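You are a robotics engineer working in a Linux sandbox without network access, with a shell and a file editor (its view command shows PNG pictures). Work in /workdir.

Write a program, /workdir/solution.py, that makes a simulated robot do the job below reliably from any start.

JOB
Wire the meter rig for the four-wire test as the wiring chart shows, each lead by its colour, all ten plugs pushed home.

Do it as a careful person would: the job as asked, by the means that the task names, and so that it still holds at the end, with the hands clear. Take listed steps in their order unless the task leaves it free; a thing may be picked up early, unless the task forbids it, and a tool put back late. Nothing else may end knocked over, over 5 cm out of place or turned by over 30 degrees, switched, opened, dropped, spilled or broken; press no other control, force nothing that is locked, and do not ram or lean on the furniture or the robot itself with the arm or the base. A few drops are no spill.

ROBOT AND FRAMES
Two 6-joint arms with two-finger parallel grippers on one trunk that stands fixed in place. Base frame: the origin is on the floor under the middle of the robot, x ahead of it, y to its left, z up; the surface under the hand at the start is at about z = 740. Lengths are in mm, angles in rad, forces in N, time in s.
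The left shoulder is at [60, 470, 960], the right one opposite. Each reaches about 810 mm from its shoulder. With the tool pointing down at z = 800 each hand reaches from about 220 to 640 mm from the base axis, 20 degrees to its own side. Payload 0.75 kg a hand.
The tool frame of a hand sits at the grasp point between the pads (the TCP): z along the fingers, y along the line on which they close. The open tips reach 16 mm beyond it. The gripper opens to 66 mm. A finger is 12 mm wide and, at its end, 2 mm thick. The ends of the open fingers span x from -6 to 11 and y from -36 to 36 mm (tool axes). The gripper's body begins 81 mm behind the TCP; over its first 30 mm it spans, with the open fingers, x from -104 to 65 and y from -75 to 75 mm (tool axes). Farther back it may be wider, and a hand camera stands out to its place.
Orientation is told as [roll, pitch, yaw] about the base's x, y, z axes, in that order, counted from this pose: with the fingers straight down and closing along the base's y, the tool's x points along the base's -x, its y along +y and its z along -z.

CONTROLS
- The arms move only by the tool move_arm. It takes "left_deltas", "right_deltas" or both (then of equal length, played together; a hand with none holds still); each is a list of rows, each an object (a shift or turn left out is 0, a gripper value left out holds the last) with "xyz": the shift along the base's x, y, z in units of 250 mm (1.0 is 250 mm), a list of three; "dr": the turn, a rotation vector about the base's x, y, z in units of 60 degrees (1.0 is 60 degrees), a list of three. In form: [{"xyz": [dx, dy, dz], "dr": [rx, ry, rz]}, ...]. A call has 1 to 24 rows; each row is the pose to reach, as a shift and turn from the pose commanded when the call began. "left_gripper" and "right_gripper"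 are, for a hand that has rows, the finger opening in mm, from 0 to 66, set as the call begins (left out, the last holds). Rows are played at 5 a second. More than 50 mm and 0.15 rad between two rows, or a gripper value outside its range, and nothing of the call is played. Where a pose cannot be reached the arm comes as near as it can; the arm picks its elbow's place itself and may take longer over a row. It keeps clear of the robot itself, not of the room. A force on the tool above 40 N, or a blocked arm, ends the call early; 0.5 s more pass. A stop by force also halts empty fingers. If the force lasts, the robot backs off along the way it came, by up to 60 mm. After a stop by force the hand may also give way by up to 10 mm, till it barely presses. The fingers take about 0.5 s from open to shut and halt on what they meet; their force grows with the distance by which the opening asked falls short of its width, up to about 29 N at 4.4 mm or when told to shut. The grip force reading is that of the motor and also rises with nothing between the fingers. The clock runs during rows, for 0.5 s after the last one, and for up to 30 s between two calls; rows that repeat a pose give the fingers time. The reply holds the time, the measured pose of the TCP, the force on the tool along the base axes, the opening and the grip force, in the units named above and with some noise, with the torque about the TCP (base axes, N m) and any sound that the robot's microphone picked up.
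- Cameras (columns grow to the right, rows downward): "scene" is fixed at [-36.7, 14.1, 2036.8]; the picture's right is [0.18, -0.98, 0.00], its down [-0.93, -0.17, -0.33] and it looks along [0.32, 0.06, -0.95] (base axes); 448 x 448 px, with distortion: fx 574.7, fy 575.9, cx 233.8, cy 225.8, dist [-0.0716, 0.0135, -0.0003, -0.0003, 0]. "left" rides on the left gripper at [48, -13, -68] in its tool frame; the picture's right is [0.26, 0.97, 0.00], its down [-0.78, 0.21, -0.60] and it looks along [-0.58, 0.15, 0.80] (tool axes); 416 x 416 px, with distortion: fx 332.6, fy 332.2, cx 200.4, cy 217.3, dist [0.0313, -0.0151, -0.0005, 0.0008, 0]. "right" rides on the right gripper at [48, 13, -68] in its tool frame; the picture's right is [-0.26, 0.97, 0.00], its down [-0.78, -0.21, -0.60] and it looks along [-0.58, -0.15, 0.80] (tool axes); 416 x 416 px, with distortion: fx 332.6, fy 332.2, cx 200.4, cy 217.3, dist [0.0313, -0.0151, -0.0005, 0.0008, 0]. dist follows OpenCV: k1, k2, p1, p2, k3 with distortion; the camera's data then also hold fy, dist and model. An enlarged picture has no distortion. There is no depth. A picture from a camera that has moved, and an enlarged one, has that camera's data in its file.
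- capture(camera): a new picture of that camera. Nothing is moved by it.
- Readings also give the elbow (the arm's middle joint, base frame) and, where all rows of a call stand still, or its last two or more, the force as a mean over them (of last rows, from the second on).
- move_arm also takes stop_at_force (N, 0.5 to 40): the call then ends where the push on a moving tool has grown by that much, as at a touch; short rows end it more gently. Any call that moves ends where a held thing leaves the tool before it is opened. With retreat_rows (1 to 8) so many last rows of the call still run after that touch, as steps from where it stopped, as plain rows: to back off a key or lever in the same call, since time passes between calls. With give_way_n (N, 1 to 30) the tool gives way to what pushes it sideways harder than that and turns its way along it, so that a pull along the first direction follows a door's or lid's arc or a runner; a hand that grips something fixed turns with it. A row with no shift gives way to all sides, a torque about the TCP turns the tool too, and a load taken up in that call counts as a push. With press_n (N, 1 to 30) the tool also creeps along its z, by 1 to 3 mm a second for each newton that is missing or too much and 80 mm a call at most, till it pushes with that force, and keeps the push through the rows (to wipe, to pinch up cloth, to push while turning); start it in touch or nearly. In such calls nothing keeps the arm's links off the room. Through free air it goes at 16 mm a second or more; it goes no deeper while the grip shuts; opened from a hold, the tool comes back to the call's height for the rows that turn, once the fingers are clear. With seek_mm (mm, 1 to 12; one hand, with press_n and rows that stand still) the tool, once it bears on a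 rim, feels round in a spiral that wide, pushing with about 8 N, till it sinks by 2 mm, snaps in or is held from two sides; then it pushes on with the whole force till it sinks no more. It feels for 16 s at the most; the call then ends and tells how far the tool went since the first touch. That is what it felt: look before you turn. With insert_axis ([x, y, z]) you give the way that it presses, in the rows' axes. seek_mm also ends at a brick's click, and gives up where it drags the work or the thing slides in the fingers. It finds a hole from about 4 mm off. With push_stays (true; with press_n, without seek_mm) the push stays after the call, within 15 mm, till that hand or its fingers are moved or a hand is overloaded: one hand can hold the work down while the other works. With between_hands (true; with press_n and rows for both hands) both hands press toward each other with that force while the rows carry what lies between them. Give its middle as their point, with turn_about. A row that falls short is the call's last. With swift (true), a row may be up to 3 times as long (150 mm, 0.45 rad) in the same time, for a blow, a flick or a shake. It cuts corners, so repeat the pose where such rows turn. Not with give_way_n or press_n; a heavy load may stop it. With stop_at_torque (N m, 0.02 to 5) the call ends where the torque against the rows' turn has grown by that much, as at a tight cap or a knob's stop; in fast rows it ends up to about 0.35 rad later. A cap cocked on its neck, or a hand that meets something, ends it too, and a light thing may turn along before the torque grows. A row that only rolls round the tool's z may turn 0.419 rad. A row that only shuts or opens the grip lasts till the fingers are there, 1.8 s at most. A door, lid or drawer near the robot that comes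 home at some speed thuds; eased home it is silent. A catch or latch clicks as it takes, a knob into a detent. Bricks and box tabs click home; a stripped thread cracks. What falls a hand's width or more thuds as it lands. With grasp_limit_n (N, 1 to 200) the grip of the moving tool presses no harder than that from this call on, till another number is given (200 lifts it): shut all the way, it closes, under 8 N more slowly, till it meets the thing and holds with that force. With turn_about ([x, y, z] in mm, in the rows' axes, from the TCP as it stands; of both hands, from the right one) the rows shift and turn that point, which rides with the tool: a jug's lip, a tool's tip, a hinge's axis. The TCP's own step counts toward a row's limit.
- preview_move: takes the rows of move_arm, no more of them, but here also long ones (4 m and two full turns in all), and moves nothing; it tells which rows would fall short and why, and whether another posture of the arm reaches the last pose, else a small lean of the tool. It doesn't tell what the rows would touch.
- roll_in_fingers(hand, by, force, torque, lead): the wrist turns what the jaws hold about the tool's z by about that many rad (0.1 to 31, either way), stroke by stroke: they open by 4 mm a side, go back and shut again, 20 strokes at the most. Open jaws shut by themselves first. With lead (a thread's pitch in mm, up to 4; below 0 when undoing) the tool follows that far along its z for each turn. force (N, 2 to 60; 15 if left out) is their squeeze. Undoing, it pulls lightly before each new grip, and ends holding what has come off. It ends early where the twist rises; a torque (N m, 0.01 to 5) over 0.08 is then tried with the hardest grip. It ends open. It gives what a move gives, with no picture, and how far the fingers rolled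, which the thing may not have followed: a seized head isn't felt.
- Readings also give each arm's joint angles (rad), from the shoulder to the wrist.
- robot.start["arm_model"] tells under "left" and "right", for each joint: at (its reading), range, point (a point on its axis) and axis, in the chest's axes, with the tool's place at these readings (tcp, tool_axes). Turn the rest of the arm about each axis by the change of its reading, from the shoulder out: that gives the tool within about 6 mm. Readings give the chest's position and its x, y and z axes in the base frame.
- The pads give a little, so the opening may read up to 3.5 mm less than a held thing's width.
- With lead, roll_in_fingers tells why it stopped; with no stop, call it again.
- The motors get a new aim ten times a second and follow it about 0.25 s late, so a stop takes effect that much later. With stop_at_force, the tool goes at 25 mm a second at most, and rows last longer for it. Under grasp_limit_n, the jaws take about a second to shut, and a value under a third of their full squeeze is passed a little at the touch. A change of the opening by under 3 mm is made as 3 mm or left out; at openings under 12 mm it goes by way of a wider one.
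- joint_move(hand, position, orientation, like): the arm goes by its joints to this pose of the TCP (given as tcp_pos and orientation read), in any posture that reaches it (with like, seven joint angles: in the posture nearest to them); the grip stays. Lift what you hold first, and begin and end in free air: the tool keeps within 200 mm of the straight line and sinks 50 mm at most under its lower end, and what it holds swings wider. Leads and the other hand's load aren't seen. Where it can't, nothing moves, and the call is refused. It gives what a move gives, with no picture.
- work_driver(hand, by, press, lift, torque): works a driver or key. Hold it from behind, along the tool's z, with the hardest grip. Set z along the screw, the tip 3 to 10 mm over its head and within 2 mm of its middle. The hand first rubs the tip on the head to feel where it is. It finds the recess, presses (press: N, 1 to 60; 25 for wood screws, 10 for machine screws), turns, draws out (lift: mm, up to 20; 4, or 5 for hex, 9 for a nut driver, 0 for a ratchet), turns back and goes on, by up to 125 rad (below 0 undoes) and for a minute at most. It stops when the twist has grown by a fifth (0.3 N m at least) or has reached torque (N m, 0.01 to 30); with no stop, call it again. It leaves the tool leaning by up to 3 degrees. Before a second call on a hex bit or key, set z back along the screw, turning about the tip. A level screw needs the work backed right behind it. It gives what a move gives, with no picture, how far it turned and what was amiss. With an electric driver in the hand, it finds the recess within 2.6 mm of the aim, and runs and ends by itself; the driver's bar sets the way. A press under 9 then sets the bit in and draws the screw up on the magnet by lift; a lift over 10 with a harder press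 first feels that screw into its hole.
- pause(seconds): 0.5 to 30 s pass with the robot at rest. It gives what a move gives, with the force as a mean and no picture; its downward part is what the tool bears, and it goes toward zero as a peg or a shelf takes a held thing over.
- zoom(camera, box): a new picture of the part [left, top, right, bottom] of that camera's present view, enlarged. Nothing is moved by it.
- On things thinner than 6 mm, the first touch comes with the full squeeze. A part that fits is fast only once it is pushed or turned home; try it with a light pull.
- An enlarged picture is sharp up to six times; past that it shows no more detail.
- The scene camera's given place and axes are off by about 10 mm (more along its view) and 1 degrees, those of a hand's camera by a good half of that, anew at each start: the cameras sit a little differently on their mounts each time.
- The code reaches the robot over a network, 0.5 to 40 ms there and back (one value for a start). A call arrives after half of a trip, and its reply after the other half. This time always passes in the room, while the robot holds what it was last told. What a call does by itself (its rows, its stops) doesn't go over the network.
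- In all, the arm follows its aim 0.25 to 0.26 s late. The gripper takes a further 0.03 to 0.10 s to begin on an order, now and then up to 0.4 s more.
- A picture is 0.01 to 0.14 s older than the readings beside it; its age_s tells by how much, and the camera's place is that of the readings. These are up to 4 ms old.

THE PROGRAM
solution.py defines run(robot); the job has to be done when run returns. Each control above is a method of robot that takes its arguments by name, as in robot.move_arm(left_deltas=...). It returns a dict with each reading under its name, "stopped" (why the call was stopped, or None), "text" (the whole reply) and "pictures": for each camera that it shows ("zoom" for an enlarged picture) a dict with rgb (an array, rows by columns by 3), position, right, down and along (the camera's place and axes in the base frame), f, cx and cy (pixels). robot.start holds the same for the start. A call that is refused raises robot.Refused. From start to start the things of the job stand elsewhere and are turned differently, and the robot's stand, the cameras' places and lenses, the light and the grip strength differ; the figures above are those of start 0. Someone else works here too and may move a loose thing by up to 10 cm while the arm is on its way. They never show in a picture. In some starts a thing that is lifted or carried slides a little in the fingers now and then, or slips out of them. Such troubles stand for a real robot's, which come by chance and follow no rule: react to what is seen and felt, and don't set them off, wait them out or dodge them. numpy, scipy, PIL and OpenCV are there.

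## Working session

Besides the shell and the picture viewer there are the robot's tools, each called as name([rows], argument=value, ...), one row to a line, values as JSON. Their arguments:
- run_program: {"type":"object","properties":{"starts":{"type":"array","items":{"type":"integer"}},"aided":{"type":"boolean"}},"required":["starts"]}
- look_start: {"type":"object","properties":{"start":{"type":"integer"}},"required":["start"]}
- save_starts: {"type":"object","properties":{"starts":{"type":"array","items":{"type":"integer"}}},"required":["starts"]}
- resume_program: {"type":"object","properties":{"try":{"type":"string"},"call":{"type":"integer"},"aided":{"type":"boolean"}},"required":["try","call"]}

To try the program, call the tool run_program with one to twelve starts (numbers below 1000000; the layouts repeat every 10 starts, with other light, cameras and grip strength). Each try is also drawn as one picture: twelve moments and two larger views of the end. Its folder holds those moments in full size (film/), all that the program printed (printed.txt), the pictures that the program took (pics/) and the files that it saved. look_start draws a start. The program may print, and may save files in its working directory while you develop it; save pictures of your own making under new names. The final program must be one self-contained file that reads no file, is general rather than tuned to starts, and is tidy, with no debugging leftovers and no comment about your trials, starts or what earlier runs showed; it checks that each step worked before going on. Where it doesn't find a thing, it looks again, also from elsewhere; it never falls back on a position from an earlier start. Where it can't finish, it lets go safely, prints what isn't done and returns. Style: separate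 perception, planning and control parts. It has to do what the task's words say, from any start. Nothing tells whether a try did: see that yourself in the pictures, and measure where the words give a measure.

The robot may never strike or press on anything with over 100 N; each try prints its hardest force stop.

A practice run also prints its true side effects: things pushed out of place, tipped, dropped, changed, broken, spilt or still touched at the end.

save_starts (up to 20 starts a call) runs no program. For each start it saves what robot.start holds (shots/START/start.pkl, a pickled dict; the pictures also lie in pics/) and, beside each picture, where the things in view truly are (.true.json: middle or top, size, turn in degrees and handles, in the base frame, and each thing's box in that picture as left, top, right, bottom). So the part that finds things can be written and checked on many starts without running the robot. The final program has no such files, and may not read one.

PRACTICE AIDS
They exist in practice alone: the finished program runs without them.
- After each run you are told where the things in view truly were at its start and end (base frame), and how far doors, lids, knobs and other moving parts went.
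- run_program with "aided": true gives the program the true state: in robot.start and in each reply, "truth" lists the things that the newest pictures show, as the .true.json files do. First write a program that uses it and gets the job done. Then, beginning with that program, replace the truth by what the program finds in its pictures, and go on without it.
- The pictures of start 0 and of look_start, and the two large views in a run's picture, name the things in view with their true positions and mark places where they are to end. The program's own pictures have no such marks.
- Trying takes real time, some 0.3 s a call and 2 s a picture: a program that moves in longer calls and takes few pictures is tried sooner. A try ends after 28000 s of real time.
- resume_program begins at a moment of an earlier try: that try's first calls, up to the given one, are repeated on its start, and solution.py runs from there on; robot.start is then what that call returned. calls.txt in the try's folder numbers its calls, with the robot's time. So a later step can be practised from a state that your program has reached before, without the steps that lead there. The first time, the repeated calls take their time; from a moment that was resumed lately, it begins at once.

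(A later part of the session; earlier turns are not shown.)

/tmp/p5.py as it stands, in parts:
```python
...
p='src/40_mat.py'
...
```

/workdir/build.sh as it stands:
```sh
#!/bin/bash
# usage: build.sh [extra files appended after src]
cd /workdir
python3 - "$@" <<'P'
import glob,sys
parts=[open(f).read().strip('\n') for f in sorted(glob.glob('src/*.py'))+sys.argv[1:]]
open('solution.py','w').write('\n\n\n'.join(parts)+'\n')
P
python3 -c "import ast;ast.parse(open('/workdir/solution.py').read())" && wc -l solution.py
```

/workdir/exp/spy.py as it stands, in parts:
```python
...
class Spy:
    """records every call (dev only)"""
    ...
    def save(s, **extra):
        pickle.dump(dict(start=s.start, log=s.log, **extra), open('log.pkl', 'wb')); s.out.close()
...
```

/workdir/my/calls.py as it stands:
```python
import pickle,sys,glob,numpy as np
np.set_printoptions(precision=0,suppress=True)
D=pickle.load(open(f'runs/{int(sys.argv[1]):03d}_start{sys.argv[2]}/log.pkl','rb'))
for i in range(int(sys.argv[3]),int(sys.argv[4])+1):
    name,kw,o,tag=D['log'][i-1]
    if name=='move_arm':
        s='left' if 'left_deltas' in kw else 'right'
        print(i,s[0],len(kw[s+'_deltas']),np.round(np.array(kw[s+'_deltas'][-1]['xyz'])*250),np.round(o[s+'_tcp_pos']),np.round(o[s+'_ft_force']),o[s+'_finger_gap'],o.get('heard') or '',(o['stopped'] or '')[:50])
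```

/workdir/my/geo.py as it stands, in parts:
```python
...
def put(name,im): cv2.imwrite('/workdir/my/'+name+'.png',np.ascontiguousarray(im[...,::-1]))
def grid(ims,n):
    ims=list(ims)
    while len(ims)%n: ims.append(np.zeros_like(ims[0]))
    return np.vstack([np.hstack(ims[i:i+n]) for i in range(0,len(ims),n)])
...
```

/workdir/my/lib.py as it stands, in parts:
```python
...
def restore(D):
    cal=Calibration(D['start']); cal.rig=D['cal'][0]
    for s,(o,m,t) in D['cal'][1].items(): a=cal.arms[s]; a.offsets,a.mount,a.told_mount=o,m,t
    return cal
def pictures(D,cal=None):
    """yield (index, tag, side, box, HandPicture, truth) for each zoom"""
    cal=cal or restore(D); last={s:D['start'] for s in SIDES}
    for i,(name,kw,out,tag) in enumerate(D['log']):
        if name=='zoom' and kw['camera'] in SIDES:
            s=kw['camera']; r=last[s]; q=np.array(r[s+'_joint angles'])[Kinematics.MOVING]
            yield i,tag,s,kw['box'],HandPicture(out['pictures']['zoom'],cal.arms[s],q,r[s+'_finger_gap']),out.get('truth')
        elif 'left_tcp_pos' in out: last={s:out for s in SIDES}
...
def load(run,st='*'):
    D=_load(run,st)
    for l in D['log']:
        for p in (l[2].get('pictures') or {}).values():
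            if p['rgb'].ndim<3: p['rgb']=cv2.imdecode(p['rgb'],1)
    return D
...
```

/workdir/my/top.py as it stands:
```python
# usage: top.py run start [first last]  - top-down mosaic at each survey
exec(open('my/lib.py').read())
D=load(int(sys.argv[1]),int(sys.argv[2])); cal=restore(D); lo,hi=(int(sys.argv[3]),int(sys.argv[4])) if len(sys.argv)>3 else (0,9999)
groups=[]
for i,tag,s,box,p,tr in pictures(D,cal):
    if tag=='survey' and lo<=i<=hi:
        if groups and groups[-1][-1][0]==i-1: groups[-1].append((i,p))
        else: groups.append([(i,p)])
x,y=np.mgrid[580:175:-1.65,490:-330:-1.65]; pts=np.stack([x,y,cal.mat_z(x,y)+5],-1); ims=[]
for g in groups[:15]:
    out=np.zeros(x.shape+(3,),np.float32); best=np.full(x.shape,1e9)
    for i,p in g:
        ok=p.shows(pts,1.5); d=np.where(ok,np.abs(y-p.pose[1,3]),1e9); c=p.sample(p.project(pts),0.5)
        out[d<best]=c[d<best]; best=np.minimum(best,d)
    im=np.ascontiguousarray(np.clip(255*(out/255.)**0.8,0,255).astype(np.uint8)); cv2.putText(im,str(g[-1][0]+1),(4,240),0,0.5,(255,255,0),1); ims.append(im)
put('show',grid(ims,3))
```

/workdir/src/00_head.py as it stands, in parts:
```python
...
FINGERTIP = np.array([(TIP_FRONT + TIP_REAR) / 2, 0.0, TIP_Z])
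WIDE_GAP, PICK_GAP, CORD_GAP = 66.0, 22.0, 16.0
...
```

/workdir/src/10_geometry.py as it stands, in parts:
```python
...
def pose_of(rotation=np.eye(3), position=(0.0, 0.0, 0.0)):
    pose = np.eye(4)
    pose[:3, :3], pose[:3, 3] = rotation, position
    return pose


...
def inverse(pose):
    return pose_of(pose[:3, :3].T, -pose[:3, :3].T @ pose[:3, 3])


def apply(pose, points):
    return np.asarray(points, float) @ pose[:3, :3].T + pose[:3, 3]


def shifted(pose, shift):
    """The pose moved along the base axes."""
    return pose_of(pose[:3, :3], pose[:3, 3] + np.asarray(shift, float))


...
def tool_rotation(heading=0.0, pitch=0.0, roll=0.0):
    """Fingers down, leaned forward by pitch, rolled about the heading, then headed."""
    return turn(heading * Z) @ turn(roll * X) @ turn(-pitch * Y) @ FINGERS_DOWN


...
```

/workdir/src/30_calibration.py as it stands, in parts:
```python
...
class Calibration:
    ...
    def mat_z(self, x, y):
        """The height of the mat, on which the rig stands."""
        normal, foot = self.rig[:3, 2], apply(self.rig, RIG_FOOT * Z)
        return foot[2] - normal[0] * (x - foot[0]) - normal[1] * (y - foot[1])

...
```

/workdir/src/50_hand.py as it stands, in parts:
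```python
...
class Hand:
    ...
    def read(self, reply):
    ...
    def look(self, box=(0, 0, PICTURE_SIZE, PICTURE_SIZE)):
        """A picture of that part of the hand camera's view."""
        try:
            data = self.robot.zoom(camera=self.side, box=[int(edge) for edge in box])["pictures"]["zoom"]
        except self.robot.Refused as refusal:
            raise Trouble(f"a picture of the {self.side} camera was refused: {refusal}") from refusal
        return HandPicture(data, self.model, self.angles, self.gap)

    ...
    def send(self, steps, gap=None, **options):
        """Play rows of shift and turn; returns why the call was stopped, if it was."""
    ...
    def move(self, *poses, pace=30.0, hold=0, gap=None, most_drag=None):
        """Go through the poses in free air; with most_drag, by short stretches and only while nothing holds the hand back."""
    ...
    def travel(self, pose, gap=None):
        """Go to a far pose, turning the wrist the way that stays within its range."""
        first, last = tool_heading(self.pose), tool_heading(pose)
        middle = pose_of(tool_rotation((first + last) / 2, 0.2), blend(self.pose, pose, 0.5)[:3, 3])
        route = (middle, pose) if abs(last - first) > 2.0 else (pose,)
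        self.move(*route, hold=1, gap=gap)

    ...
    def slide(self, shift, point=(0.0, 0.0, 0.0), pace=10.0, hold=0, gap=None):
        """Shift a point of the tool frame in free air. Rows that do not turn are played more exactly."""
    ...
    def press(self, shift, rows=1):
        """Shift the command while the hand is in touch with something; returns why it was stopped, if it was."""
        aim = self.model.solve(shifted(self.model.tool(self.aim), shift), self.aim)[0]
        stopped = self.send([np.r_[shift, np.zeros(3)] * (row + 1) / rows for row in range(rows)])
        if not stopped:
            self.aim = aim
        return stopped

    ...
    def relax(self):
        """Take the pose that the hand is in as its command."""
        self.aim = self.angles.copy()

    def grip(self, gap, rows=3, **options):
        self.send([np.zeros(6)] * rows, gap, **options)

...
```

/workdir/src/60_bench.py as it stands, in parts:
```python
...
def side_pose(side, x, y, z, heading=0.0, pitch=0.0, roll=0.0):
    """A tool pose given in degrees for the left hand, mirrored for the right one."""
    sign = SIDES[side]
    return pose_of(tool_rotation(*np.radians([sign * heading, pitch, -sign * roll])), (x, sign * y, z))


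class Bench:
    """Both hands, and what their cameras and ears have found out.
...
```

View /workdir/my/show.png

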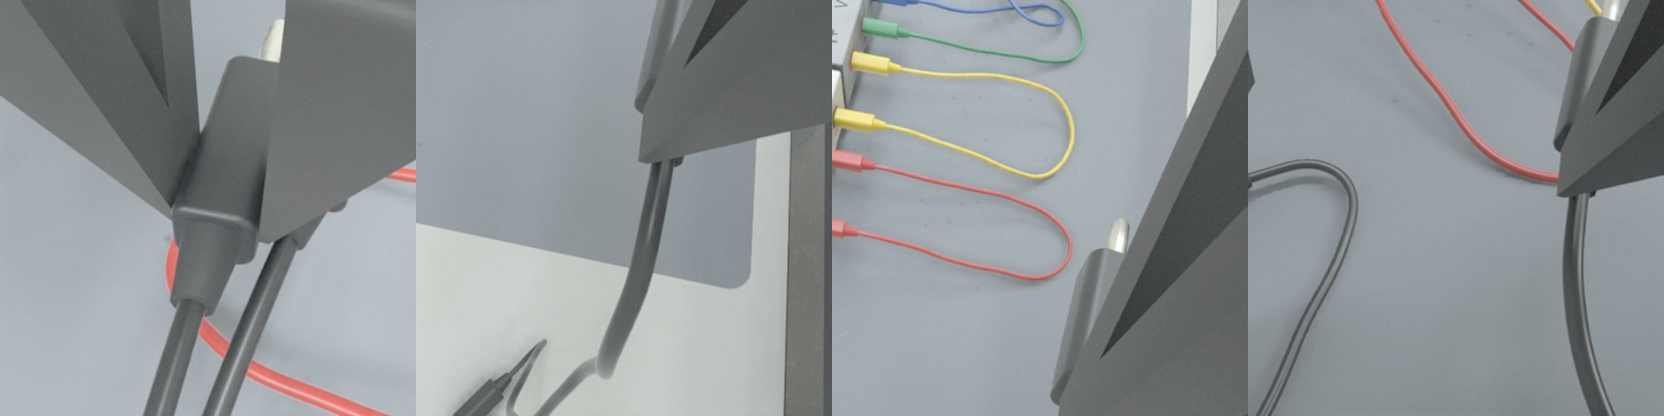

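```bash
cd /workdir && cat exp/res.py exp/par.py exp/e12.py; sed -n 1178,1184p runs/033_start42/calls.txt | cut -c1-150; python3 my/calls.py 033 42 1638 1648 | cut -c1-200
```

```text
def run(robot):
    """resume: CASES = (run, call, sockets that are home, steps)"""
    now = robot.start
    def clock(run, call): return float([l for l in open(f'/workdir/runs/{run}/calls.txt') if l.split()[0] == str(call)][0].split()[1])
    RUN, call, HOME, steps = min(CASES, key=lambda c: abs(clock(*c[:2]) - now['clock']))
    D = pickle.load(open(f'/workdir/runs/{RUN}/log.pkl', 'rb'))
    robot = Spy(robot); robot.start = D['start']; b = Bench(robot); cal = b.calibration
    cal.rig = D['cal'][0]
    for s, (o, m, t) in D['cal'][1].items(): a = cal.arms[s]; a.offsets, a.mount, a.told_mount = o, m, t
    wiring = ['black', 'red', 'red', 'yellow', 'yellow', 'green', 'blue', 'black', 'green', 'blue']
    last = [o for name, kw, o, tag in D['log'][:call] if name == 'move_arm'][-1]
    for h in b.hands.values(): h.read(now if 'left_tcp_pos' in now else last); h.relax()
    for k in HOME: b.seated[k] = 0.0; b.snapped.add(k)
    try:
        w = Wirer(b, wiring); w.MOST_STEPS = steps; w.wire()
        print(RUN, 'open', [k for k in range(10) if not b.is_home(k)], 'pushes', dict(w.pushes), 'setbacks', dict(w.planner.setbacks), 'cpu', round(time.process_time()))
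    finally:
        robot.save(cal=(cal.rig, {s: (a.offsets, a.mount, a.told_mount) for s, a in cal.arms.items()}))
CASES = [('025_start12', 162, [], 2), ('025_start11', 845, [1,2,3,4,5,6,8,9], 5), ('024_start0', 635, [1,2,6,8,9], 2)]
real_run = run
def run(robot):
    robot = Spy(robot)
    try:
        real_run(robot); print('cpu', round(time.process_time()))
    finally:
        cal = KEPT[0].calibration
        robot.save(cal=(cal.rig, {s: (a.offsets, a.mount, a.told_mount) for s, a in cal.arms.items()}))
1178 1251.4 s move_arm
1179 1252.8 s move_arm
1180 1257.7 s move_arm
1181 1259.5 s move_arm
1182 1259.5 s zoom
1183 1259.5 s zoom
1184 1259.6 s zoom
1638 r 3 [0. 0. 0.] [ 410. -295. 1067.] [ 6.  5. -1.] 66.0  
1639 l 24 [ -84.  -85. -197.] [332. 330. 881.] [ 1. -0.  4.] 66.0  
1640 l 9 [-26. -25. -56.] [306. 303. 826.] [ 2. -0.  6.] 66.0  
1641 l 3 [  2.  -2. -31.] [308. 301. 793.] [ 2. -2.  5.] 15.9  
1642 l 1 [  1.   1. -16.] [309. 302. 777.] [ 3. -1.  6.] 15.9  
1643 l 2 [ 4. -4. -8.] [308. 302. 766.] [-5.  5.  5.] 15.9  
1644 l 1 [ 2. -0. -7.] [310. 302. 762.] [-12.   7.  19.] 14.8  
1645 l 1 [-5.  2. -9.] [310. 301. 762.] [-6.  3.  7.] 15.3  stopped in row 1 (left hand): the force on the too
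1646 l 3 [0. 0. 0.] [310. 300. 763.] [ 2. -2.  6.] 21.8  
1647 l 2 [ 3. -3. 19.] [309. 301. 775.] [  0.   0. -10.] 22.4  
1648 l 4 [-1.  0. 55.] [309. 301. 831.] [  0.   0. -10.] 22.6  
```

```bash
cd /workdir && cat > exp/stuck.py <<'E'
def setup(robot, RUN, call):
    now = robot.start
    D = pickle.load(open(f'/workdir/runs/{RUN}/log.pkl', 'rb'))
    robot = Spy(robot); robot.start = D['start']; b = Bench(robot); cal = b.calibration
    cal.rig = D['cal'][0]
    for s, (o, m, t) in D['cal'][1].items(): a = cal.arms[s]; a.offsets, a.mount, a.told_mount = o, m, t
    for h in b.hands.values(): h.read(now); h.relax()
    return robot, b
def where(h, tag):
    T = [t for t in h.reply.get('truth') or [] if t['name'] == 'black plug']
    o = [(apply(inverse(h.pose), np.array(t['centre'])).round().tolist(), t['tilt']) for t in T]
    print(tag, 'tip', apply(h.pose, FINGERTIP).round(), 'gap', h.gap, 'F', h.force.round(), [x for x in o if np.linalg.norm(x[0]) < 90])
E
cat > exp/s1.py <<'E'
def run(robot):
    robot, b = setup(robot, '033_start42', 1179); h = b.hands['left']; cal = b.calibration
    try:
        where(h, 'start')
        h.grip(0.0, rows=4); where(h, 'shut'); h.look()
        h.grip(PICK_GAP); where(h, 'open')
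        at = np.array([330., 330., cal.mat_z(330., 330.)])
        R = tool_rotation(0.0, 0.0)
        tool = pose_of(R, at - R @ FINGERTIP)
        h.travel(shifted(tool, 60 * Z)); where(h, 'over'); h.look()
        h.grip(0.0, rows=4); where(h, 'shut'); h.grip(PICK_GAP)
        for name, way in (('back', -X), ('fwd', X), ('left', Y), ('right', -Y)):
            h.move(shifted(tool, 20 * Z)); h.slide(at + 5 * Z - apply(h.pose, FINGERTIP), FINGERTIP); where(h, name + ' low')
            h.press(-7 * Z); where(h, ' pressed')
            h.press(35 * way, rows=5); where(h, ' wiped')
            h.relax(); h.slide(45 * Z); where(h, ' lifted'); h.look()
    finally:
        robot.save(cal=(cal.rig, {s: (a.offsets, a.mount, a.told_mount) for s, a in cal.arms.items()}))
E
./build.sh exp/spy.py exp/stuck.py exp/s1.py
```

```text
2303 solution.py
```

resume_program(try="033_start42", call=1179, aided=true)

```text
start 42: the program ran to its end; ended at 1288 s after 31 calls; force stops 3, the hardest at 40 N; side effects: none; picture: runs/034_start42/film.png
truly, at the start (base frame, mm): black patch lead middle [312.0, 97.0, 743.0]; black plug middle [408.0, 177.0, 746.0], turned -62.0 degrees; black plug middle [436.0, 120.0, 746.0], turned -71.0 degrees; red patch lead middle [280.0, -133.0, 742.0]; red plug middle [377.0, -53.0, 746.0], turned -66.0 degrees; red plug middle [404.0, -112.0, 746.0], turned -66.0 degrees; yellow patch lead middle [362.0, -91.0, 747.0]; yellow plug middle [486.0, -104.0, 746.0], turned -113.0 degrees; yellow plug middle [461.0, -163.0, 746.0], turned -113.0 degrees; green patch lead middle [337.0, 279.0, 742.0]; green plug middle [451.0, 331.0, 746.0], turned -80.0 degrees; green plug middle [462.0, 268.0, 746.0], turned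 -80.0 degrees; blue patch lead middle [296.0, 20.0, 743.0]; blue plug middle [414.0, 56.0, 746.0], turned -87.0 degrees; blue plug middle [420.0, -7.0, 746.0], turned -90.0 degrees
truly, at the end (base frame, mm): black patch lead middle [330.0, 132.0, 752.0]; black plug middle [354.0, 283.0, 747.0], turned -90.0 degrees; black plug middle [404.0, -30.0, 749.0], turned 65.0 degrees; red patch lead middle [382.0, 192.0, 757.0]; red plug middle [502.0, 225.0, 774.0], turned -90.0 degrees; red plug middle [502.0, 163.0, 774.0], turned -90.0 degrees; yellow patch lead middle [384.0, 88.0, 759.0]; yellow plug middle [502.0, 123.0, 774.0], turned -90.0 degrees; yellow plug middle [502.0, 61.0, 774.0], turned -91.0 degrees; green patch lead middle [385.0, -49.0, 761.0]; green plug middle [502.0, 21.0, 774.0], turned -91.0 degrees; green plug middle [502.0, -121.0, 774.0], turned -90.0 degrees; blue patch lead middle [406.0, -55.0, 763.0]; blue plug middle [502.0, -161.0, 774.0], turned -91.0 degrees; blue plug middle [502.0, -19.0, 774.0], turned -90.0 degrees
start tip [ 309. -107.  806.] gap 21.8 F [ 2. -4. -8.] [([-28.0, -18.0, 18.0], 91), ([27.0, 31.0, 58.0], 55)]
shut tip [ 310. -107.  808.] gap 0.0 F [-0.  0. -0.] [([-28.0, -7.0, 18.0], 91), ([28.0, 34.0, 63.0], 66)]
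open tip [ 311. -108.  812.] gap 22.1 F [-1.  4. -5.] [([-28.0, -18.0, 18.0], 91), ([31.0, 30.0, 68.0], 66)]
over tip [332. 322. 831.] gap 22.1 F [ 8. -4. -5.] [([-28.0, -19.0, 17.0], 89)]
shut tip [332. 323. 830.] gap 0.0 F [ 9. -5.  0.] [([-28.0, -8.0, 17.0], 89)]
back low tip [329. 330. 748.] gap 21.6 F [-11.   6.  16.] [([-28.0, -18.0, 17.0], 89)]
 pressed tip [329. 329. 748.] gap 21.6 F [1. 0. 4.] [([-28.0, -16.0, 17.0], 91)]
 wiped tip [299. 329. 748.] gap 22.1 F [10. -4. -2.] [([-29.0, -15.0, 16.0], 93)]
 lifted tip [295. 331. 791.] gap 22.1 F [ 0.  0. -9.] [([-28.0, -15.0, 16.0], 92)]
fwd low tip [330. 329. 748.] gap 21.6 F [-9.  4. 16.] [([-29.0, -14.0, 15.0], 92)]
 pressed tip [332. 329. 748.] gap 21.8 F [ 2. -0.  3.] [([-28.0, -15.0, 16.0], 91)]
 wiped tip [363. 328. 748.] gap 22.1 F [-9.  4.  3.] [([-29.0, -13.0, 16.0], 92)]
 lifted tip [365. 329. 788.] gap 22.1 F [ 0.  0. -9.] [([-29.0, -12.0, 15.0], 91)]
left low tip [330. 330. 748.] gap 21.6 F [ 0. -0. 13.] [([-29.0, -12.0, 16.0], 93)]
 pressed tip [331. 329. 747.] gap 20.8 F [-6.  5. 36.] [([-28.0, -12.0, 16.0], 92)]
 wiped tip [335. 344. 746.] gap 21.3 F [  4. -13.  18.] [([-29.0, -14.0, 16.0], 92)]
 lifted tip [328. 365. 781.] gap 19.8 F [ 1. -1. -9.] [([-28.0, -10.0, 15.0], 92)]
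right low tip [329. 331. 748.] gap 19.2 F [-10.   5.  16.] [([-28.0, -9.0, 16.0], 93)]
 pressed tip [332. 330. 748.] gap 19.2 F [ 2. -1. -0.] [([-28.0, -9.0, 15.0], 93)]
 wiped tip [331. 297. 748.] gap 17.9 F [-8.  5.  3.] [([-28.0, -8.0, 16.0], 94)]
 lifted tip [330. 297. 790.] gap 18.2 F [-0.  1. -9.] [([-21.0, -14.0, 57.0], 90)]
```

```bash
cd /workdir && python3 my/top.py 033 42 195 1095
```

```text
(no output)
```

View /workdir/my/show.png

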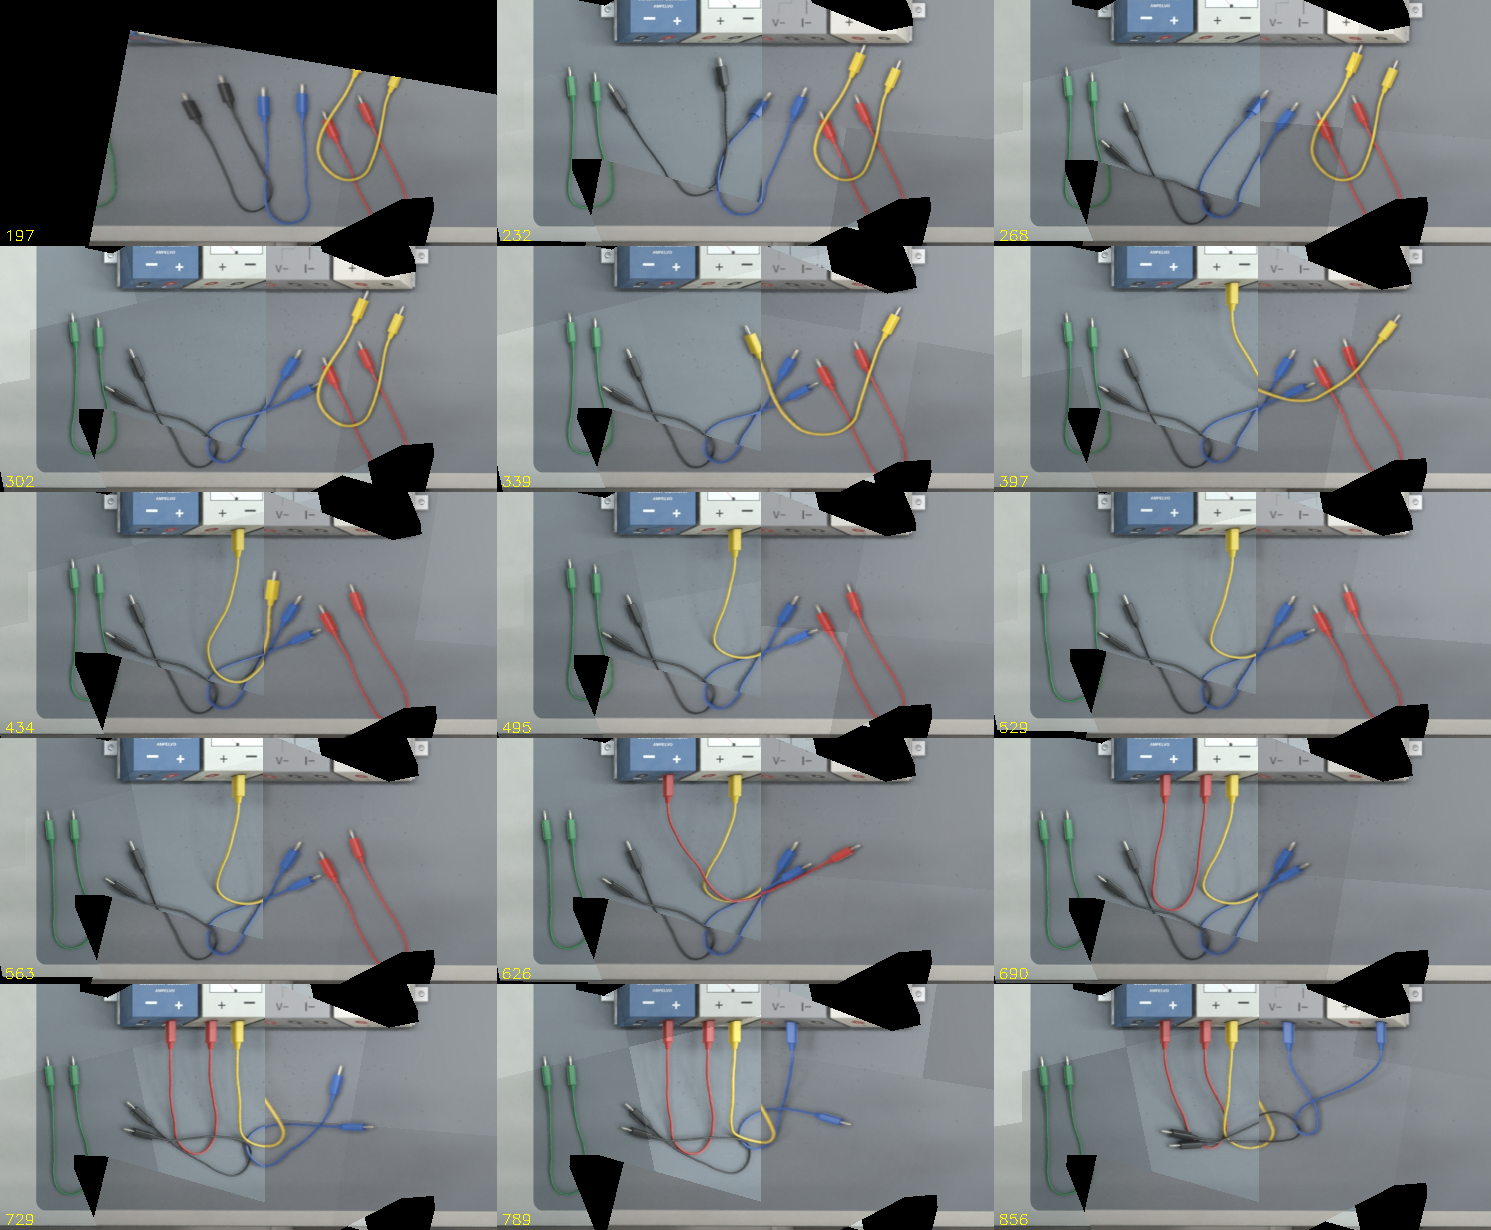

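```bash
cd /workdir && cat > exp/s1.py <<'E'
def run(robot):
    robot, b = setup(robot, '033_start42', 1179); h = b.hands['left']; cal = b.calibration
    try:
        h.travel(side_pose('left', *b.FINGER_VIEWS[0]), gap=WIDE_GAP); h.look(); where(h, 'view')
        at = np.array([330., 330., cal.mat_z(330., 330.)])
        R = tool_rotation(0.0, 0.0)
        tool = pose_of(R, at - R @ FINGERTIP)
        h.travel(shifted(tool, 60 * Z), gap=PICK_GAP); where(h, 'over')
        for name, way in (('left', Y), ('left', Y), ('right', -Y), ('right', -Y)):
            h.move(shifted(tool, 20 * Z)); h.slide(at + 9 * Z - apply(h.pose, FINGERTIP), FINGERTIP)
            s = h.send([np.zeros(6)] * 3 + [np.r_[way * k, 0, 0, 0] for k in np.arange(5, 41, 5)], press_n=6); where(h, name + ' wiped'); print(s and s[:80])
            h.relax(); h.slide(45 * Z); where(h, ' lifted')
    finally:
        robot.save(cal=(cal.rig, {s: (a.offsets, a.mount, a.told_mount) for s, a in cal.arms.items()}))
E
./build.sh exp/spy.py exp/stuck.py exp/s1.py
```

```text
2299 solution.py
```

resume_program(try="033_start42", call=1179, aided=true)

```text
start 42: the program ran to its end; ended at 1285 s after 19 calls; force stops 0; side effects: fw black a is still touched; fw black is still touched; picture: runs/035_start42/film.png
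truly, at the start (base frame, mm): black patch lead middle [312.0, 97.0, 743.0]; black plug middle [408.0, 177.0, 746.0], turned -62.0 degrees; black plug middle [436.0, 120.0, 746.0], turned -71.0 degrees; red patch lead middle [280.0, -133.0, 742.0]; red plug middle [377.0, -53.0, 746.0], turned -66.0 degrees; red plug middle [404.0, -112.0, 746.0], turned -66.0 degrees; yellow patch lead middle [362.0, -91.0, 747.0]; yellow plug middle [486.0, -104.0, 746.0], turned -113.0 degrees; yellow plug middle [461.0, -163.0, 746.0], turned -113.0 degrees; green patch lead middle [337.0, 279.0, 742.0]; green plug middle [451.0, 331.0, 746.0], turned -80.0 degrees; green plug middle [462.0, 268.0, 746.0], turned -80.0 degrees; blue patch lead middle [296.0, 20.0, 743.0]; blue plug middle [414.0, 56.0, 746.0], turned -87.0 degrees; blue plug middle [420.0, -7.0, 746.0], turned -90.0 degrees
truly, at the end (base frame, mm): black patch lead middle [333.0, 168.0, 762.0]; black plug middle [358.0, 275.0, 786.0], turned -95.0 degrees; black plug middle [403.0, 49.0, 747.0], turned 91.0 degrees; red patch lead middle [383.0, 192.0, 756.0]; red plug middle [502.0, 225.0, 774.0], turned -90.0 degrees; red plug middle [502.0, 163.0, 774.0], turned -90.0 degrees; yellow patch lead middle [384.0, 98.0, 759.0]; yellow plug middle [502.0, 123.0, 774.0], turned -90.0 degrees; yellow plug middle [502.0, 61.0, 774.0], turned -91.0 degrees; green patch lead middle [386.0, -44.0, 757.0]; green plug middle [502.0, 21.0, 774.0], turned -91.0 degrees; green plug middle [502.0, -121.0, 774.0], turned -90.0 degrees; blue patch lead middle [404.0, -69.0, 760.0]; blue plug middle [502.0, -161.0, 774.0], turned -91.0 degrees; blue plug middle [502.0, -19.0, 774.0], turned -89.0 degrees
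view tip [411. 323. 996.] gap 65.5 F [ 9. -6.  1.] [([-26.0, -43.0, 20.0], 125)]
over tip [325. 331. 800.] gap 22.4 F [-3.  1.  3.] [([-28.0, -20.0, 17.0], 87)]
left wiped tip [340. 354. 747.] gap 23.9 F [  6. -11.  12.] [([-28.0, -20.0, 17.0], 90)]
None
 lifted tip [332. 370. 784.] gap 22.4 F [-2.  0. -9.] [([-28.0, -19.0, 17.0], 88)]
left wiped tip [339. 351. 747.] gap 23.9 F [  7. -11.  12.] [([-28.0, -20.0, 17.0], 91)]
None
 lifted tip [333. 367. 784.] gap 22.4 F [ -1.   1. -10.] [([-28.0, -20.0, 17.0], 88)]
right wiped tip [332. 290. 749.] gap 22.4 F [-8.  5.  3.] [([-29.0, -19.0, 17.0], 90)]
None
 lifted tip [332. 290. 790.] gap 22.4 F [ 1.  1. -8.] [([-28.0, -20.0, 17.0], 89)]
right wiped tip [328. 296. 748.] gap 22.1 F [-7.  6.  6.] [([-28.0, -18.0, 17.0], 90)]
None
 lifted tip [327. 294. 789.] gap 22.4 F [-0. -0. -8.] [([-28.0, -19.0, 17.0], 88)]
```

```bash
cd /workdir && cat > exp/s1.py <<'E'
def run(robot):
    robot, b = setup(robot, '033_start42', 1179); h = b.hands['left']; cal = b.calibration
    try:
        at = np.array([330., 330., cal.mat_z(330., 330.)])
        for pitch, roll in ((-35, 0), (0, 35), (0, -35)):
            R = tool_rotation(0.0, *np.radians((pitch, roll)))
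            tool = pose_of(R, at - R @ FINGERTIP)
            h.travel(shifted(tool, 70 * Z), gap=0.0); where(h, f'over {pitch} {roll}')
            for up in (30, 20, 10, 3):
                try: h.slide(at + up * Z - apply(h.pose, FINGERTIP), FINGERTIP, pace=5.0)
                except Trouble: print('stop')
                where(h, ' down')
            h.relax(); h.slide(45 * Z); where(h, ' lifted')
    finally:
        robot.save(cal=(cal.rig, {s: (a.offsets, a.mount, a.told_mount) for s, a in cal.arms.items()}))
E
./build.sh exp/spy.py exp/stuck.py exp/s1.py
```

```text
2300 solution.py
```

resume_program(try="033_start42", call=1179, aided=true)

```text
start 42: the program ran to its end; ended at 1286 s after 18 calls; force stops 1, the hardest at 40 N; side effects: none; picture: runs/036_start42/film.png
truly, at the start (base frame, mm): black patch lead middle [312.0, 97.0, 743.0]; black plug middle [408.0, 177.0, 746.0], turned -62.0 degrees; black plug middle [436.0, 120.0, 746.0], turned -71.0 degrees; red patch lead middle [280.0, -133.0, 742.0]; red plug middle [377.0, -53.0, 746.0], turned -66.0 degrees; red plug middle [404.0, -112.0, 746.0], turned -66.0 degrees; yellow patch lead middle [362.0, -91.0, 747.0]; yellow plug middle [486.0, -104.0, 746.0], turned -113.0 degrees; yellow plug middle [461.0, -163.0, 746.0], turned -113.0 degrees; green patch lead middle [337.0, 279.0, 742.0]; green plug middle [451.0, 331.0, 746.0], turned -80.0 degrees; green plug middle [462.0, 268.0, 746.0], turned -80.0 degrees; blue patch lead middle [296.0, 20.0, 743.0]; blue plug middle [414.0, 56.0, 746.0], turned -87.0 degrees; blue plug middle [420.0, -7.0, 746.0], turned -90.0 degrees
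truly, at the end (base frame, mm): black patch lead middle [331.0, 161.0, 752.0]; black plug middle [361.0, 319.0, 747.0], turned -92.0 degrees; black plug middle [406.0, -12.0, 749.0], turned 65.0 degrees; red patch lead middle [382.0, 192.0, 757.0]; red plug middle [502.0, 225.0, 774.0], turned -90.0 degrees; red plug middle [502.0, 163.0, 774.0], turned -90.0 degrees; yellow patch lead middle [384.0, 90.0, 758.0]; yellow plug middle [502.0, 123.0, 774.0], turned -90.0 degrees; yellow plug middle [502.0, 61.0, 774.0], turned -91.0 degrees; green patch lead middle [385.0, -43.0, 760.0]; green plug middle [502.0, 21.0, 774.0], turned -91.0 degrees; green plug middle [502.0, -121.0, 774.0], turned -90.0 degrees; blue patch lead middle [407.0, -50.0, 764.0]; blue plug middle [502.0, -161.0, 774.0], turned -91.0 degrees; blue plug middle [502.0, -19.0, 774.0], turned -89.0 degrees
over -35 0 tip [329. 324. 838.] gap 0.0 F [ 2. -1.  1.] [([-27.0, -8.0, 15.0], 54)]
 down tip [331. 329. 775.] gap 0.0 F [ 2. -1.  8.] [([-27.0, -7.0, 14.0], 54)]
 down tip [329. 330. 769.] gap 0.0 F [-6.  3. 29.] [([-27.0, -7.0, 11.0], 60)]
stop
 down tip [326. 327. 753.] gap 0.0 F [ 4. -1.  3.] [([-26.0, -6.0, 1.0], 90)]
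 down tip [327. 327. 752.] gap 0.0 F [-15.   4.  32.] [([-26.0, -7.0, -0.0], 90)]
 lifted tip [330. 331. 782.] gap 0.0 F [11. -4. -8.] [([-41.0, -8.0, 25.0], 90)]
over 0 35 tip [337. 330. 812.] gap 0.0 F [0. 1. 2.] [([-17.0, -43.0, 65.0], 90)]
 down tip [330. 330. 771.] gap 0.0 F [ 2. -2.  5.] [([-25.0, -19.0, 32.0], 90)]
 down tip [330. 330. 760.] gap 0.0 F [ 0. -2.  5.] [([-26.0, -13.0, 22.0], 90)]
 down tip [329. 333. 750.] gap 0.0 F [-9.  8. 12.] [([-26.0, -10.0, 12.0], 90)]
 down tip [330. 334. 749.] gap 0.0 F [-13.  11.  29.] [([-26.0, -10.0, 11.0], 90)]
 lifted tip [330. 329. 783.] gap 0.0 F [ 2. -1. -8.] [([-26.0, -27.0, 40.0], 90)]
over 0 -35 tip [321. 319. 807.] gap 0.0 F [ 3. -1.  2.] [([-38.0, 37.0, 60.0], 90)]
 down tip [328. 328. 772.] gap 0.0 F [-7.  0.  6.] [([-30.0, 9.0, 37.0], 90)]
 down tip [330. 330. 760.] gap 0.0 F [-6.  1.  6.] [([-27.0, -0.0, 28.0], 90)]
 down tip [331. 330. 751.] gap 0.0 F [-8.  2.  9.] [([-27.0, -5.0, 22.0], 90)]
 down tip [330. 330. 743.] gap 0.0 F [-6.  1.  7.] [([-27.0, -12.0, 17.0], 90)]
 lifted tip [333. 331. 784.] gap 0.0 F [ 7. -0. -8.] [([-28.0, 12.0, 50.0], 90)]
```

```bash
cd /workdir && cat > /tmp/t.py <<'E'
exec(open('my/lib.py').read())
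D=load(33,42); cal=restore(D); ims=[]
def im(p): return np.ascontiguousarray(np.clip(p.rgb,0,255).astype(np.uint8)[::-1,::-1])
P=[(i,s,p) for i,tag,s,box,p,tr in pictures(D,cal) if i<14 and box==[0,0,416,416]]
ims+=[im(p) for i,s,p in P]
E=load(35,42); ims+=[im(p) for i,tag,s,box,p,tr in pictures(E,cal)][:1]
D=load(33,49); cal=restore(D); ims+=[im(p) for i,tag,s,box,p,tr in pictures(D,cal) if i<14 and box==[0,0,416,416]][1:2]
put('show',grid(ims,4))
E
python3 /tmp/t.py; sed -n 1,75p src/20_edges.py; grep -n "def finger_corners" -A12 src/22_models.py
```

```text
# ======================================================================
# Perception: pictures and edge fitting
# ======================================================================


class Picture:
    """An undistorted picture, the pose of its camera and the solids that stand in its way."""

    def __init__(self, data, pose, blockers=()):
        self.rgb = data["rgb"].astype(np.float32)
        self.f, self.centre = data["f"], np.array([data["cx"], data["cy"]])
        self.pose, self.blockers = pose, blockers
        self.blurred = {}

    def project(self, points):
        local = apply(inverse(self.pose), points)
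        return local[..., :2] / np.maximum(local[..., 2:], 1.0) * self.f + self.centre

    def sight(self, pixels):
        """The directions in which these pixels look."""
        local = np.concatenate([(pixels - self.centre) / self.f, np.ones_like(pixels[..., :1])], axis=-1)
        return local @ self.pose[:3, :3].T

    def on_level(self, pixels, z):
        """The points at a height that these pixels show; far away for those that look over it."""
        sight = self.sight(pixels)
        return self.pose[:3, 3] + sight * (z - self.pose[2, 3]) / np.minimum(sight[..., 2:], -0.05)

    def shows(self, points, margin=0.0):
        """Which points are in the picture and clear, by the margin, of what stands in its way."""
        pixels = self.project(points)
        shown = np.all((pixels >= 3.0) & (pixels <= PICTURE_SIZE - 4.0), axis=-1)
        for solid in self.blockers:
            shown[shown] = ~solid.crossed(self.pose[:3, 3], points[shown], margin)
        return shown

    def clear_map(self, step=4):
        """One for each pixel that looks past the fingers, else zero."""
        pixels = np.stack(np.meshgrid(*[np.arange(step / 2, PICTURE_SIZE, step)] * 2), axis=-1)
        clear = self.shows(self.pose[:3, 3] + 200.0 * self.sight(pixels), 2.5).astype(np.float32)
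        return cv2.resize(clear, (PICTURE_SIZE, PICTURE_SIZE), interpolation=cv2.INTER_NEAREST)

    def sample(self, pixels, blur):
        """Colours at a two-dimensional array of pixels."""
        blur = round(blur, 1)
        if blur not in self.blurred:
            self.blurred[blur] = cv2.GaussianBlur(self.rgb, (0, 0), blur)
        return cv2.remap(self.blurred[blur], pixels.astype(np.float32), None, cv2.INTER_LINEAR,
                         borderMode=cv2.BORDER_REPLICATE)


def reported_camera(data):
    axes = np.transpose([data["right"], data["down"], data["along"]])
    return pose_of(Rotation.from_matrix(axes).as_matrix(), data["position"])


class Solid:
    """A convex body given by its corners."""

    def __init__(self, corners):
        self.corners = np.asarray(corners, float)
        self.planes = np.unique(ConvexHull(self.corners).equations.round(5), axis=0)

    def crossed(self, eye, points, margin=0.0, beyond=False):
        """Which lines of sight from the eye to the points (or on past them) meet the body."""
        height = self.planes[:, :3] @ eye + self.planes[:, 3] - margin
        rate = (points - eye) @ self.planes[:, :3].T
        at = -height / np.where(np.abs(rate) < 1e-9, 1e-9, rate)
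        enter = np.where(rate < 0, at, 0.0).max(-1)
        leave = np.where(rate >= 0, at, np.inf).min(-1)
        return enter < (leave if beyond else np.minimum(leave, 1.0))

    def outline(self, eye, spacing):
        """Points of the silhouette from the eye, with their outward directions."""
        sight = self.corners - eye
20:def finger_corners(gap, sign, height):
21-    """Corners, in the tool frame, of the last stretch of one finger."""
22-    corners = []
23-    for up in (0.0, height):
24-        for x in (TIP_FRONT - 0.36 * up, TIP_REAR + 0.194 * up):
25-            for y in (0.099 * up, TIP_THICKNESS + 0.449 * up):
26-                corners.append((x, sign * (gap / 2 - 0.06 + y), TIP_Z - up))
27-    return np.array(corners)
28-
29-
30-def finger_solids(tool, gap):
31-    return [Solid(apply(tool, finger_corners(gap, sign, 85.0))) for sign in (1, -1)]
32-
```

View /workdir/my/show.png

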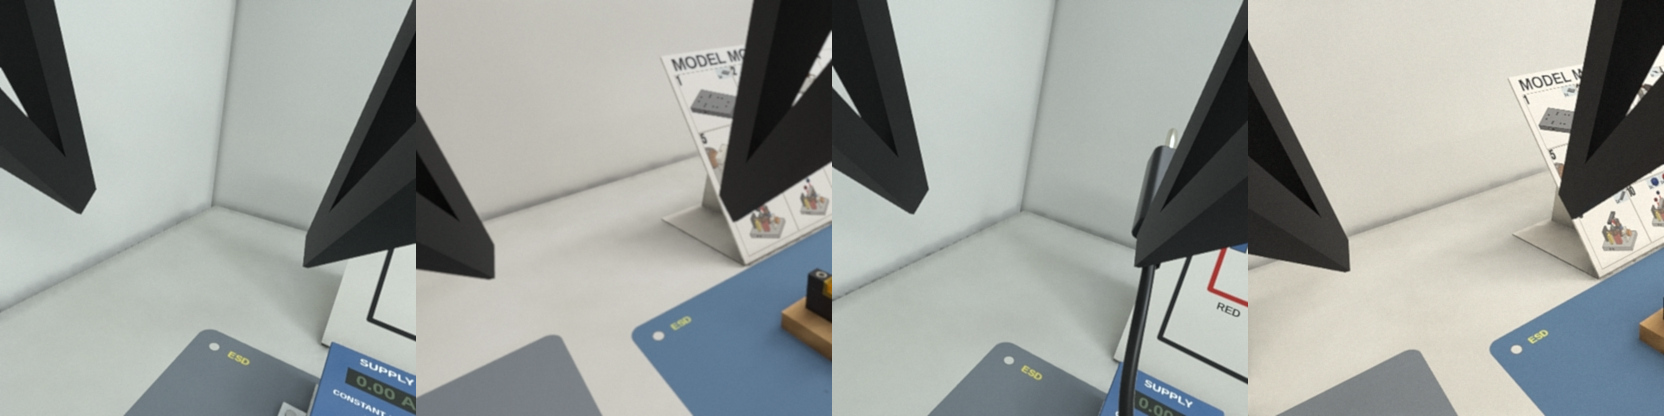

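```bash
cd /workdir && cat src/42_cords.py && sed -n 1,19p src/22_models.py && sed -n 32,62p src/22_models.py && grep -n "class HandPicture" -A16 src/30_calibration.py && grep -n "def clutter" -A10 src/40_mat.py
```

```text
def trace_cords(pictures, calibration):
    """For each colour, the points on the mat over which the pictures agree that its lead runs."""
    x, y, up = np.mgrid[WORK_LOW[0]:WORK_HIGH[0] - 80.0:2.0, WORK_LOW[1]:WORK_HIGH[1]:2.0, CORD_RADIUS:40.0:3.0]
    points = np.stack([x, y, calibration.mat_z(x, y) + up], axis=-1)
    votes, counts = {colour: 0.0 for colour in LEAD_CONTRAST}, 0.0
    for picture in pictures:
        pixels, clear = picture.project(points).astype(np.float32).reshape(len(x), -1, 2), picture.clear_map()
        colours = cv2.GaussianBlur(picture.rgb, (0, 0), 0.8)
        ground = cv2.medianBlur(colours.astype(np.uint8), 31).astype(np.float32)
        counts += cv2.remap(clear, pixels, None, cv2.INTER_NEAREST)
        for colour, share in lead_shares(colours, ground).items():
            widened = cv2.dilate((share * clear).astype(np.float32), np.ones((3, 3)))
            votes[colour] += cv2.remap(widened, pixels, None, cv2.INTER_LINEAR)
    lowest = points[:, :, 0]
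    free = box_distance(apply(inverse(calibration.rig), lowest), RIG_BOX.min(0), RIG_BOX.max(0)) > 8.0
    return {colour: lowest[free & (vote > 0.55 * counts + 0.9).reshape(x.shape).any(-1)] for colour, vote in votes.items()}


def cord_stretches(points):
    """Short and straight stretches of a traced cord, as poses with x along it."""
    stretches = []
    for centre in points[np.unique(np.floor(points[:, :2] / 7.0), axis=0, return_index=True)[1]]:
        near = points[np.linalg.norm(points - centre, axis=1) < 14.0]
        if len(near) >= 12:
            spreads, axes = np.linalg.eigh(np.cov(near[:, :2].T))
            if spreads[0] < 3.0 ** 2 and spreads[1] > 6.0 ** 2:
                stretches.append(flat_pose(*near.mean(0), np.arctan(axes[1, 1] / (axes[0, 1] + 1e-9))))
    return stretches
# ======================================================================
# Perception: what the fingers, the plugs and the rig look like
# ======================================================================

DARK, BLUE, WHITE, GREY = (38, 38, 38), (55, 90, 145), (205, 202, 192), (140, 143, 150)
RED, ORANGE, BRIGHT, MAT = (165, 40, 38), (245, 185, 95), (240, 238, 232), (100, 104, 112)
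RIG_BOXES = ((193.0, 96.0, BLUE), (91.0, 96.0, WHITE), (-51.0, 176.0, GREY), (-193.0, 96.0, WHITE))

# What sets a lead's colour off from its surroundings, as weights on red, green and blue.
LEAD_CONTRAST = {
    "black": (-0.1, -0.3, -0.6),
    "red": (1.0, -0.5, -0.5),
    "yellow": (0.5, 0.5, -1.0),
    "green": (-0.6, 1.0, -0.4),
    "blue": (-0.6, -0.4, 1.0),
}
PIN_CONTRAST, FINGER_CONTRAST = (0.33, 0.33, 0.33), (-0.33, -0.33, -0.33)




def finger_edges(gap):
    """The fingers' silhouette near their ends."""
    solids = [Solid(finger_corners(gap, sign, 40.0)) for sign in (1, -1)]

    def edges_from(eye):
        parts = []
        for solid in solids:
            points, outward, tangents = solid.outline(eye, 0.5)
            edges = Edges(points, outward, tangents, np.tile(FINGER_CONTRAST, (len(points), 1)))
            parts.append(pick_edges(edges, points[:, 2] > TIP_Z - 33.0))
        return join_edges(parts)
    return edges_from


def lathe(profile, square=0.0):
    """A solid about the x axis from (x, radius) pairs; square pushes its four quarters apart."""
    angles = np.radians(np.add.outer(np.arange(0, 360, 90), [1.0, 30.0, 60.0, 89.0])).ravel()
    ring = np.c_[np.cos(angles), np.sin(angles)]
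    return Solid([(x, *point) for x, radius in profile for point in ring * radius + np.sign(ring) * square])


PLUG_BODY = lathe([(-BODY_LENGTH, 2.3), (0.6 - BODY_LENGTH, 2.9), (-0.6, 2.9), (0.0, 2.3)], BODY_HALF - 2.9)
PLUG_RELIEF = lathe([(-PLUG_LENGTH, 3.0), (-BODY_LENGTH, 4.47)])
PLUG_PIN = lathe([(0.0, 1.8), (8.0, 2.14), (PIN_LENGTH - 2.5, 2.05), (PIN_LENGTH, 1.1)])
CORD_STUB = lathe([(-PLUG_LENGTH - 15.0, 2.0), (-PLUG_LENGTH, 1.6)])


def plug_edges(colour, up_to=np.inf, pin_tone=1.0):
    """A plug's silhouette up to a place along its x, with a pin that shows light (tone 1) or dark (-1)."""
53:class HandPicture(Picture):
54-    """A picture of a hand's camera, placed by the model of its arm."""
55-
56-    def __init__(self, data, model, angles, gap):
57-        self.data, self.told = data, reported_camera(data)
58-        self.angles = model.angles_at(self.told, angles)
59-        self.tool = model.tool(self.angles)
60-        super().__init__(data, self.tool @ model.mount, finger_solids(self.tool, gap))
61-
62-
63-def fit_fingers(overview, details, gap, mount):
64-    """Fit of the tool's pose in its camera's frame; None if the fingers do not stand out."""
65-    spread, pose = [8.0] * 3 + [0.012] * 3, inverse(mount)
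66-    for pictures, reaches in (([overview], (14, 10, 6, 4, 2, 1)), (details, (2, 1, 0.6, 0.4, 0.4))):
67-        views = [(Picture(picture.data, np.eye(4)), finger_edges(gap)) for picture in pictures]
68-        fit = fit_edges(views, pose, spread, reaches, prior=inverse(mount))
69-        pose = fit.pose
99:    def clutter(self, points, colours=tuple(LEAD_CONTRAST)):
100-        """How far a lead of these colours lies in the line of sight to each point, from 0 to 1."""
101-        first = self.points[0, 0]
102-        cells = (self.picture.on_level(self.picture.project(points), first[2]) - first) / self.CELL
103-        covered = np.max([self.shares[colour] for colour in colours], axis=0)
104-        return cv2.remap(covered, cells[..., 1::-1].astype(np.float32), None, cv2.INTER_LINEAR)
105-
106-    def crossings(self):
107-        """For each two colours, at how many cells the first lead is seen to lie across the second."""
108-        rays = np.arange(4.0, 9.0)[:, None, None] * np.c_[np.cos(self.HEADINGS), np.sin(self.HEADINGS)]
109-        counts = Counter()
```

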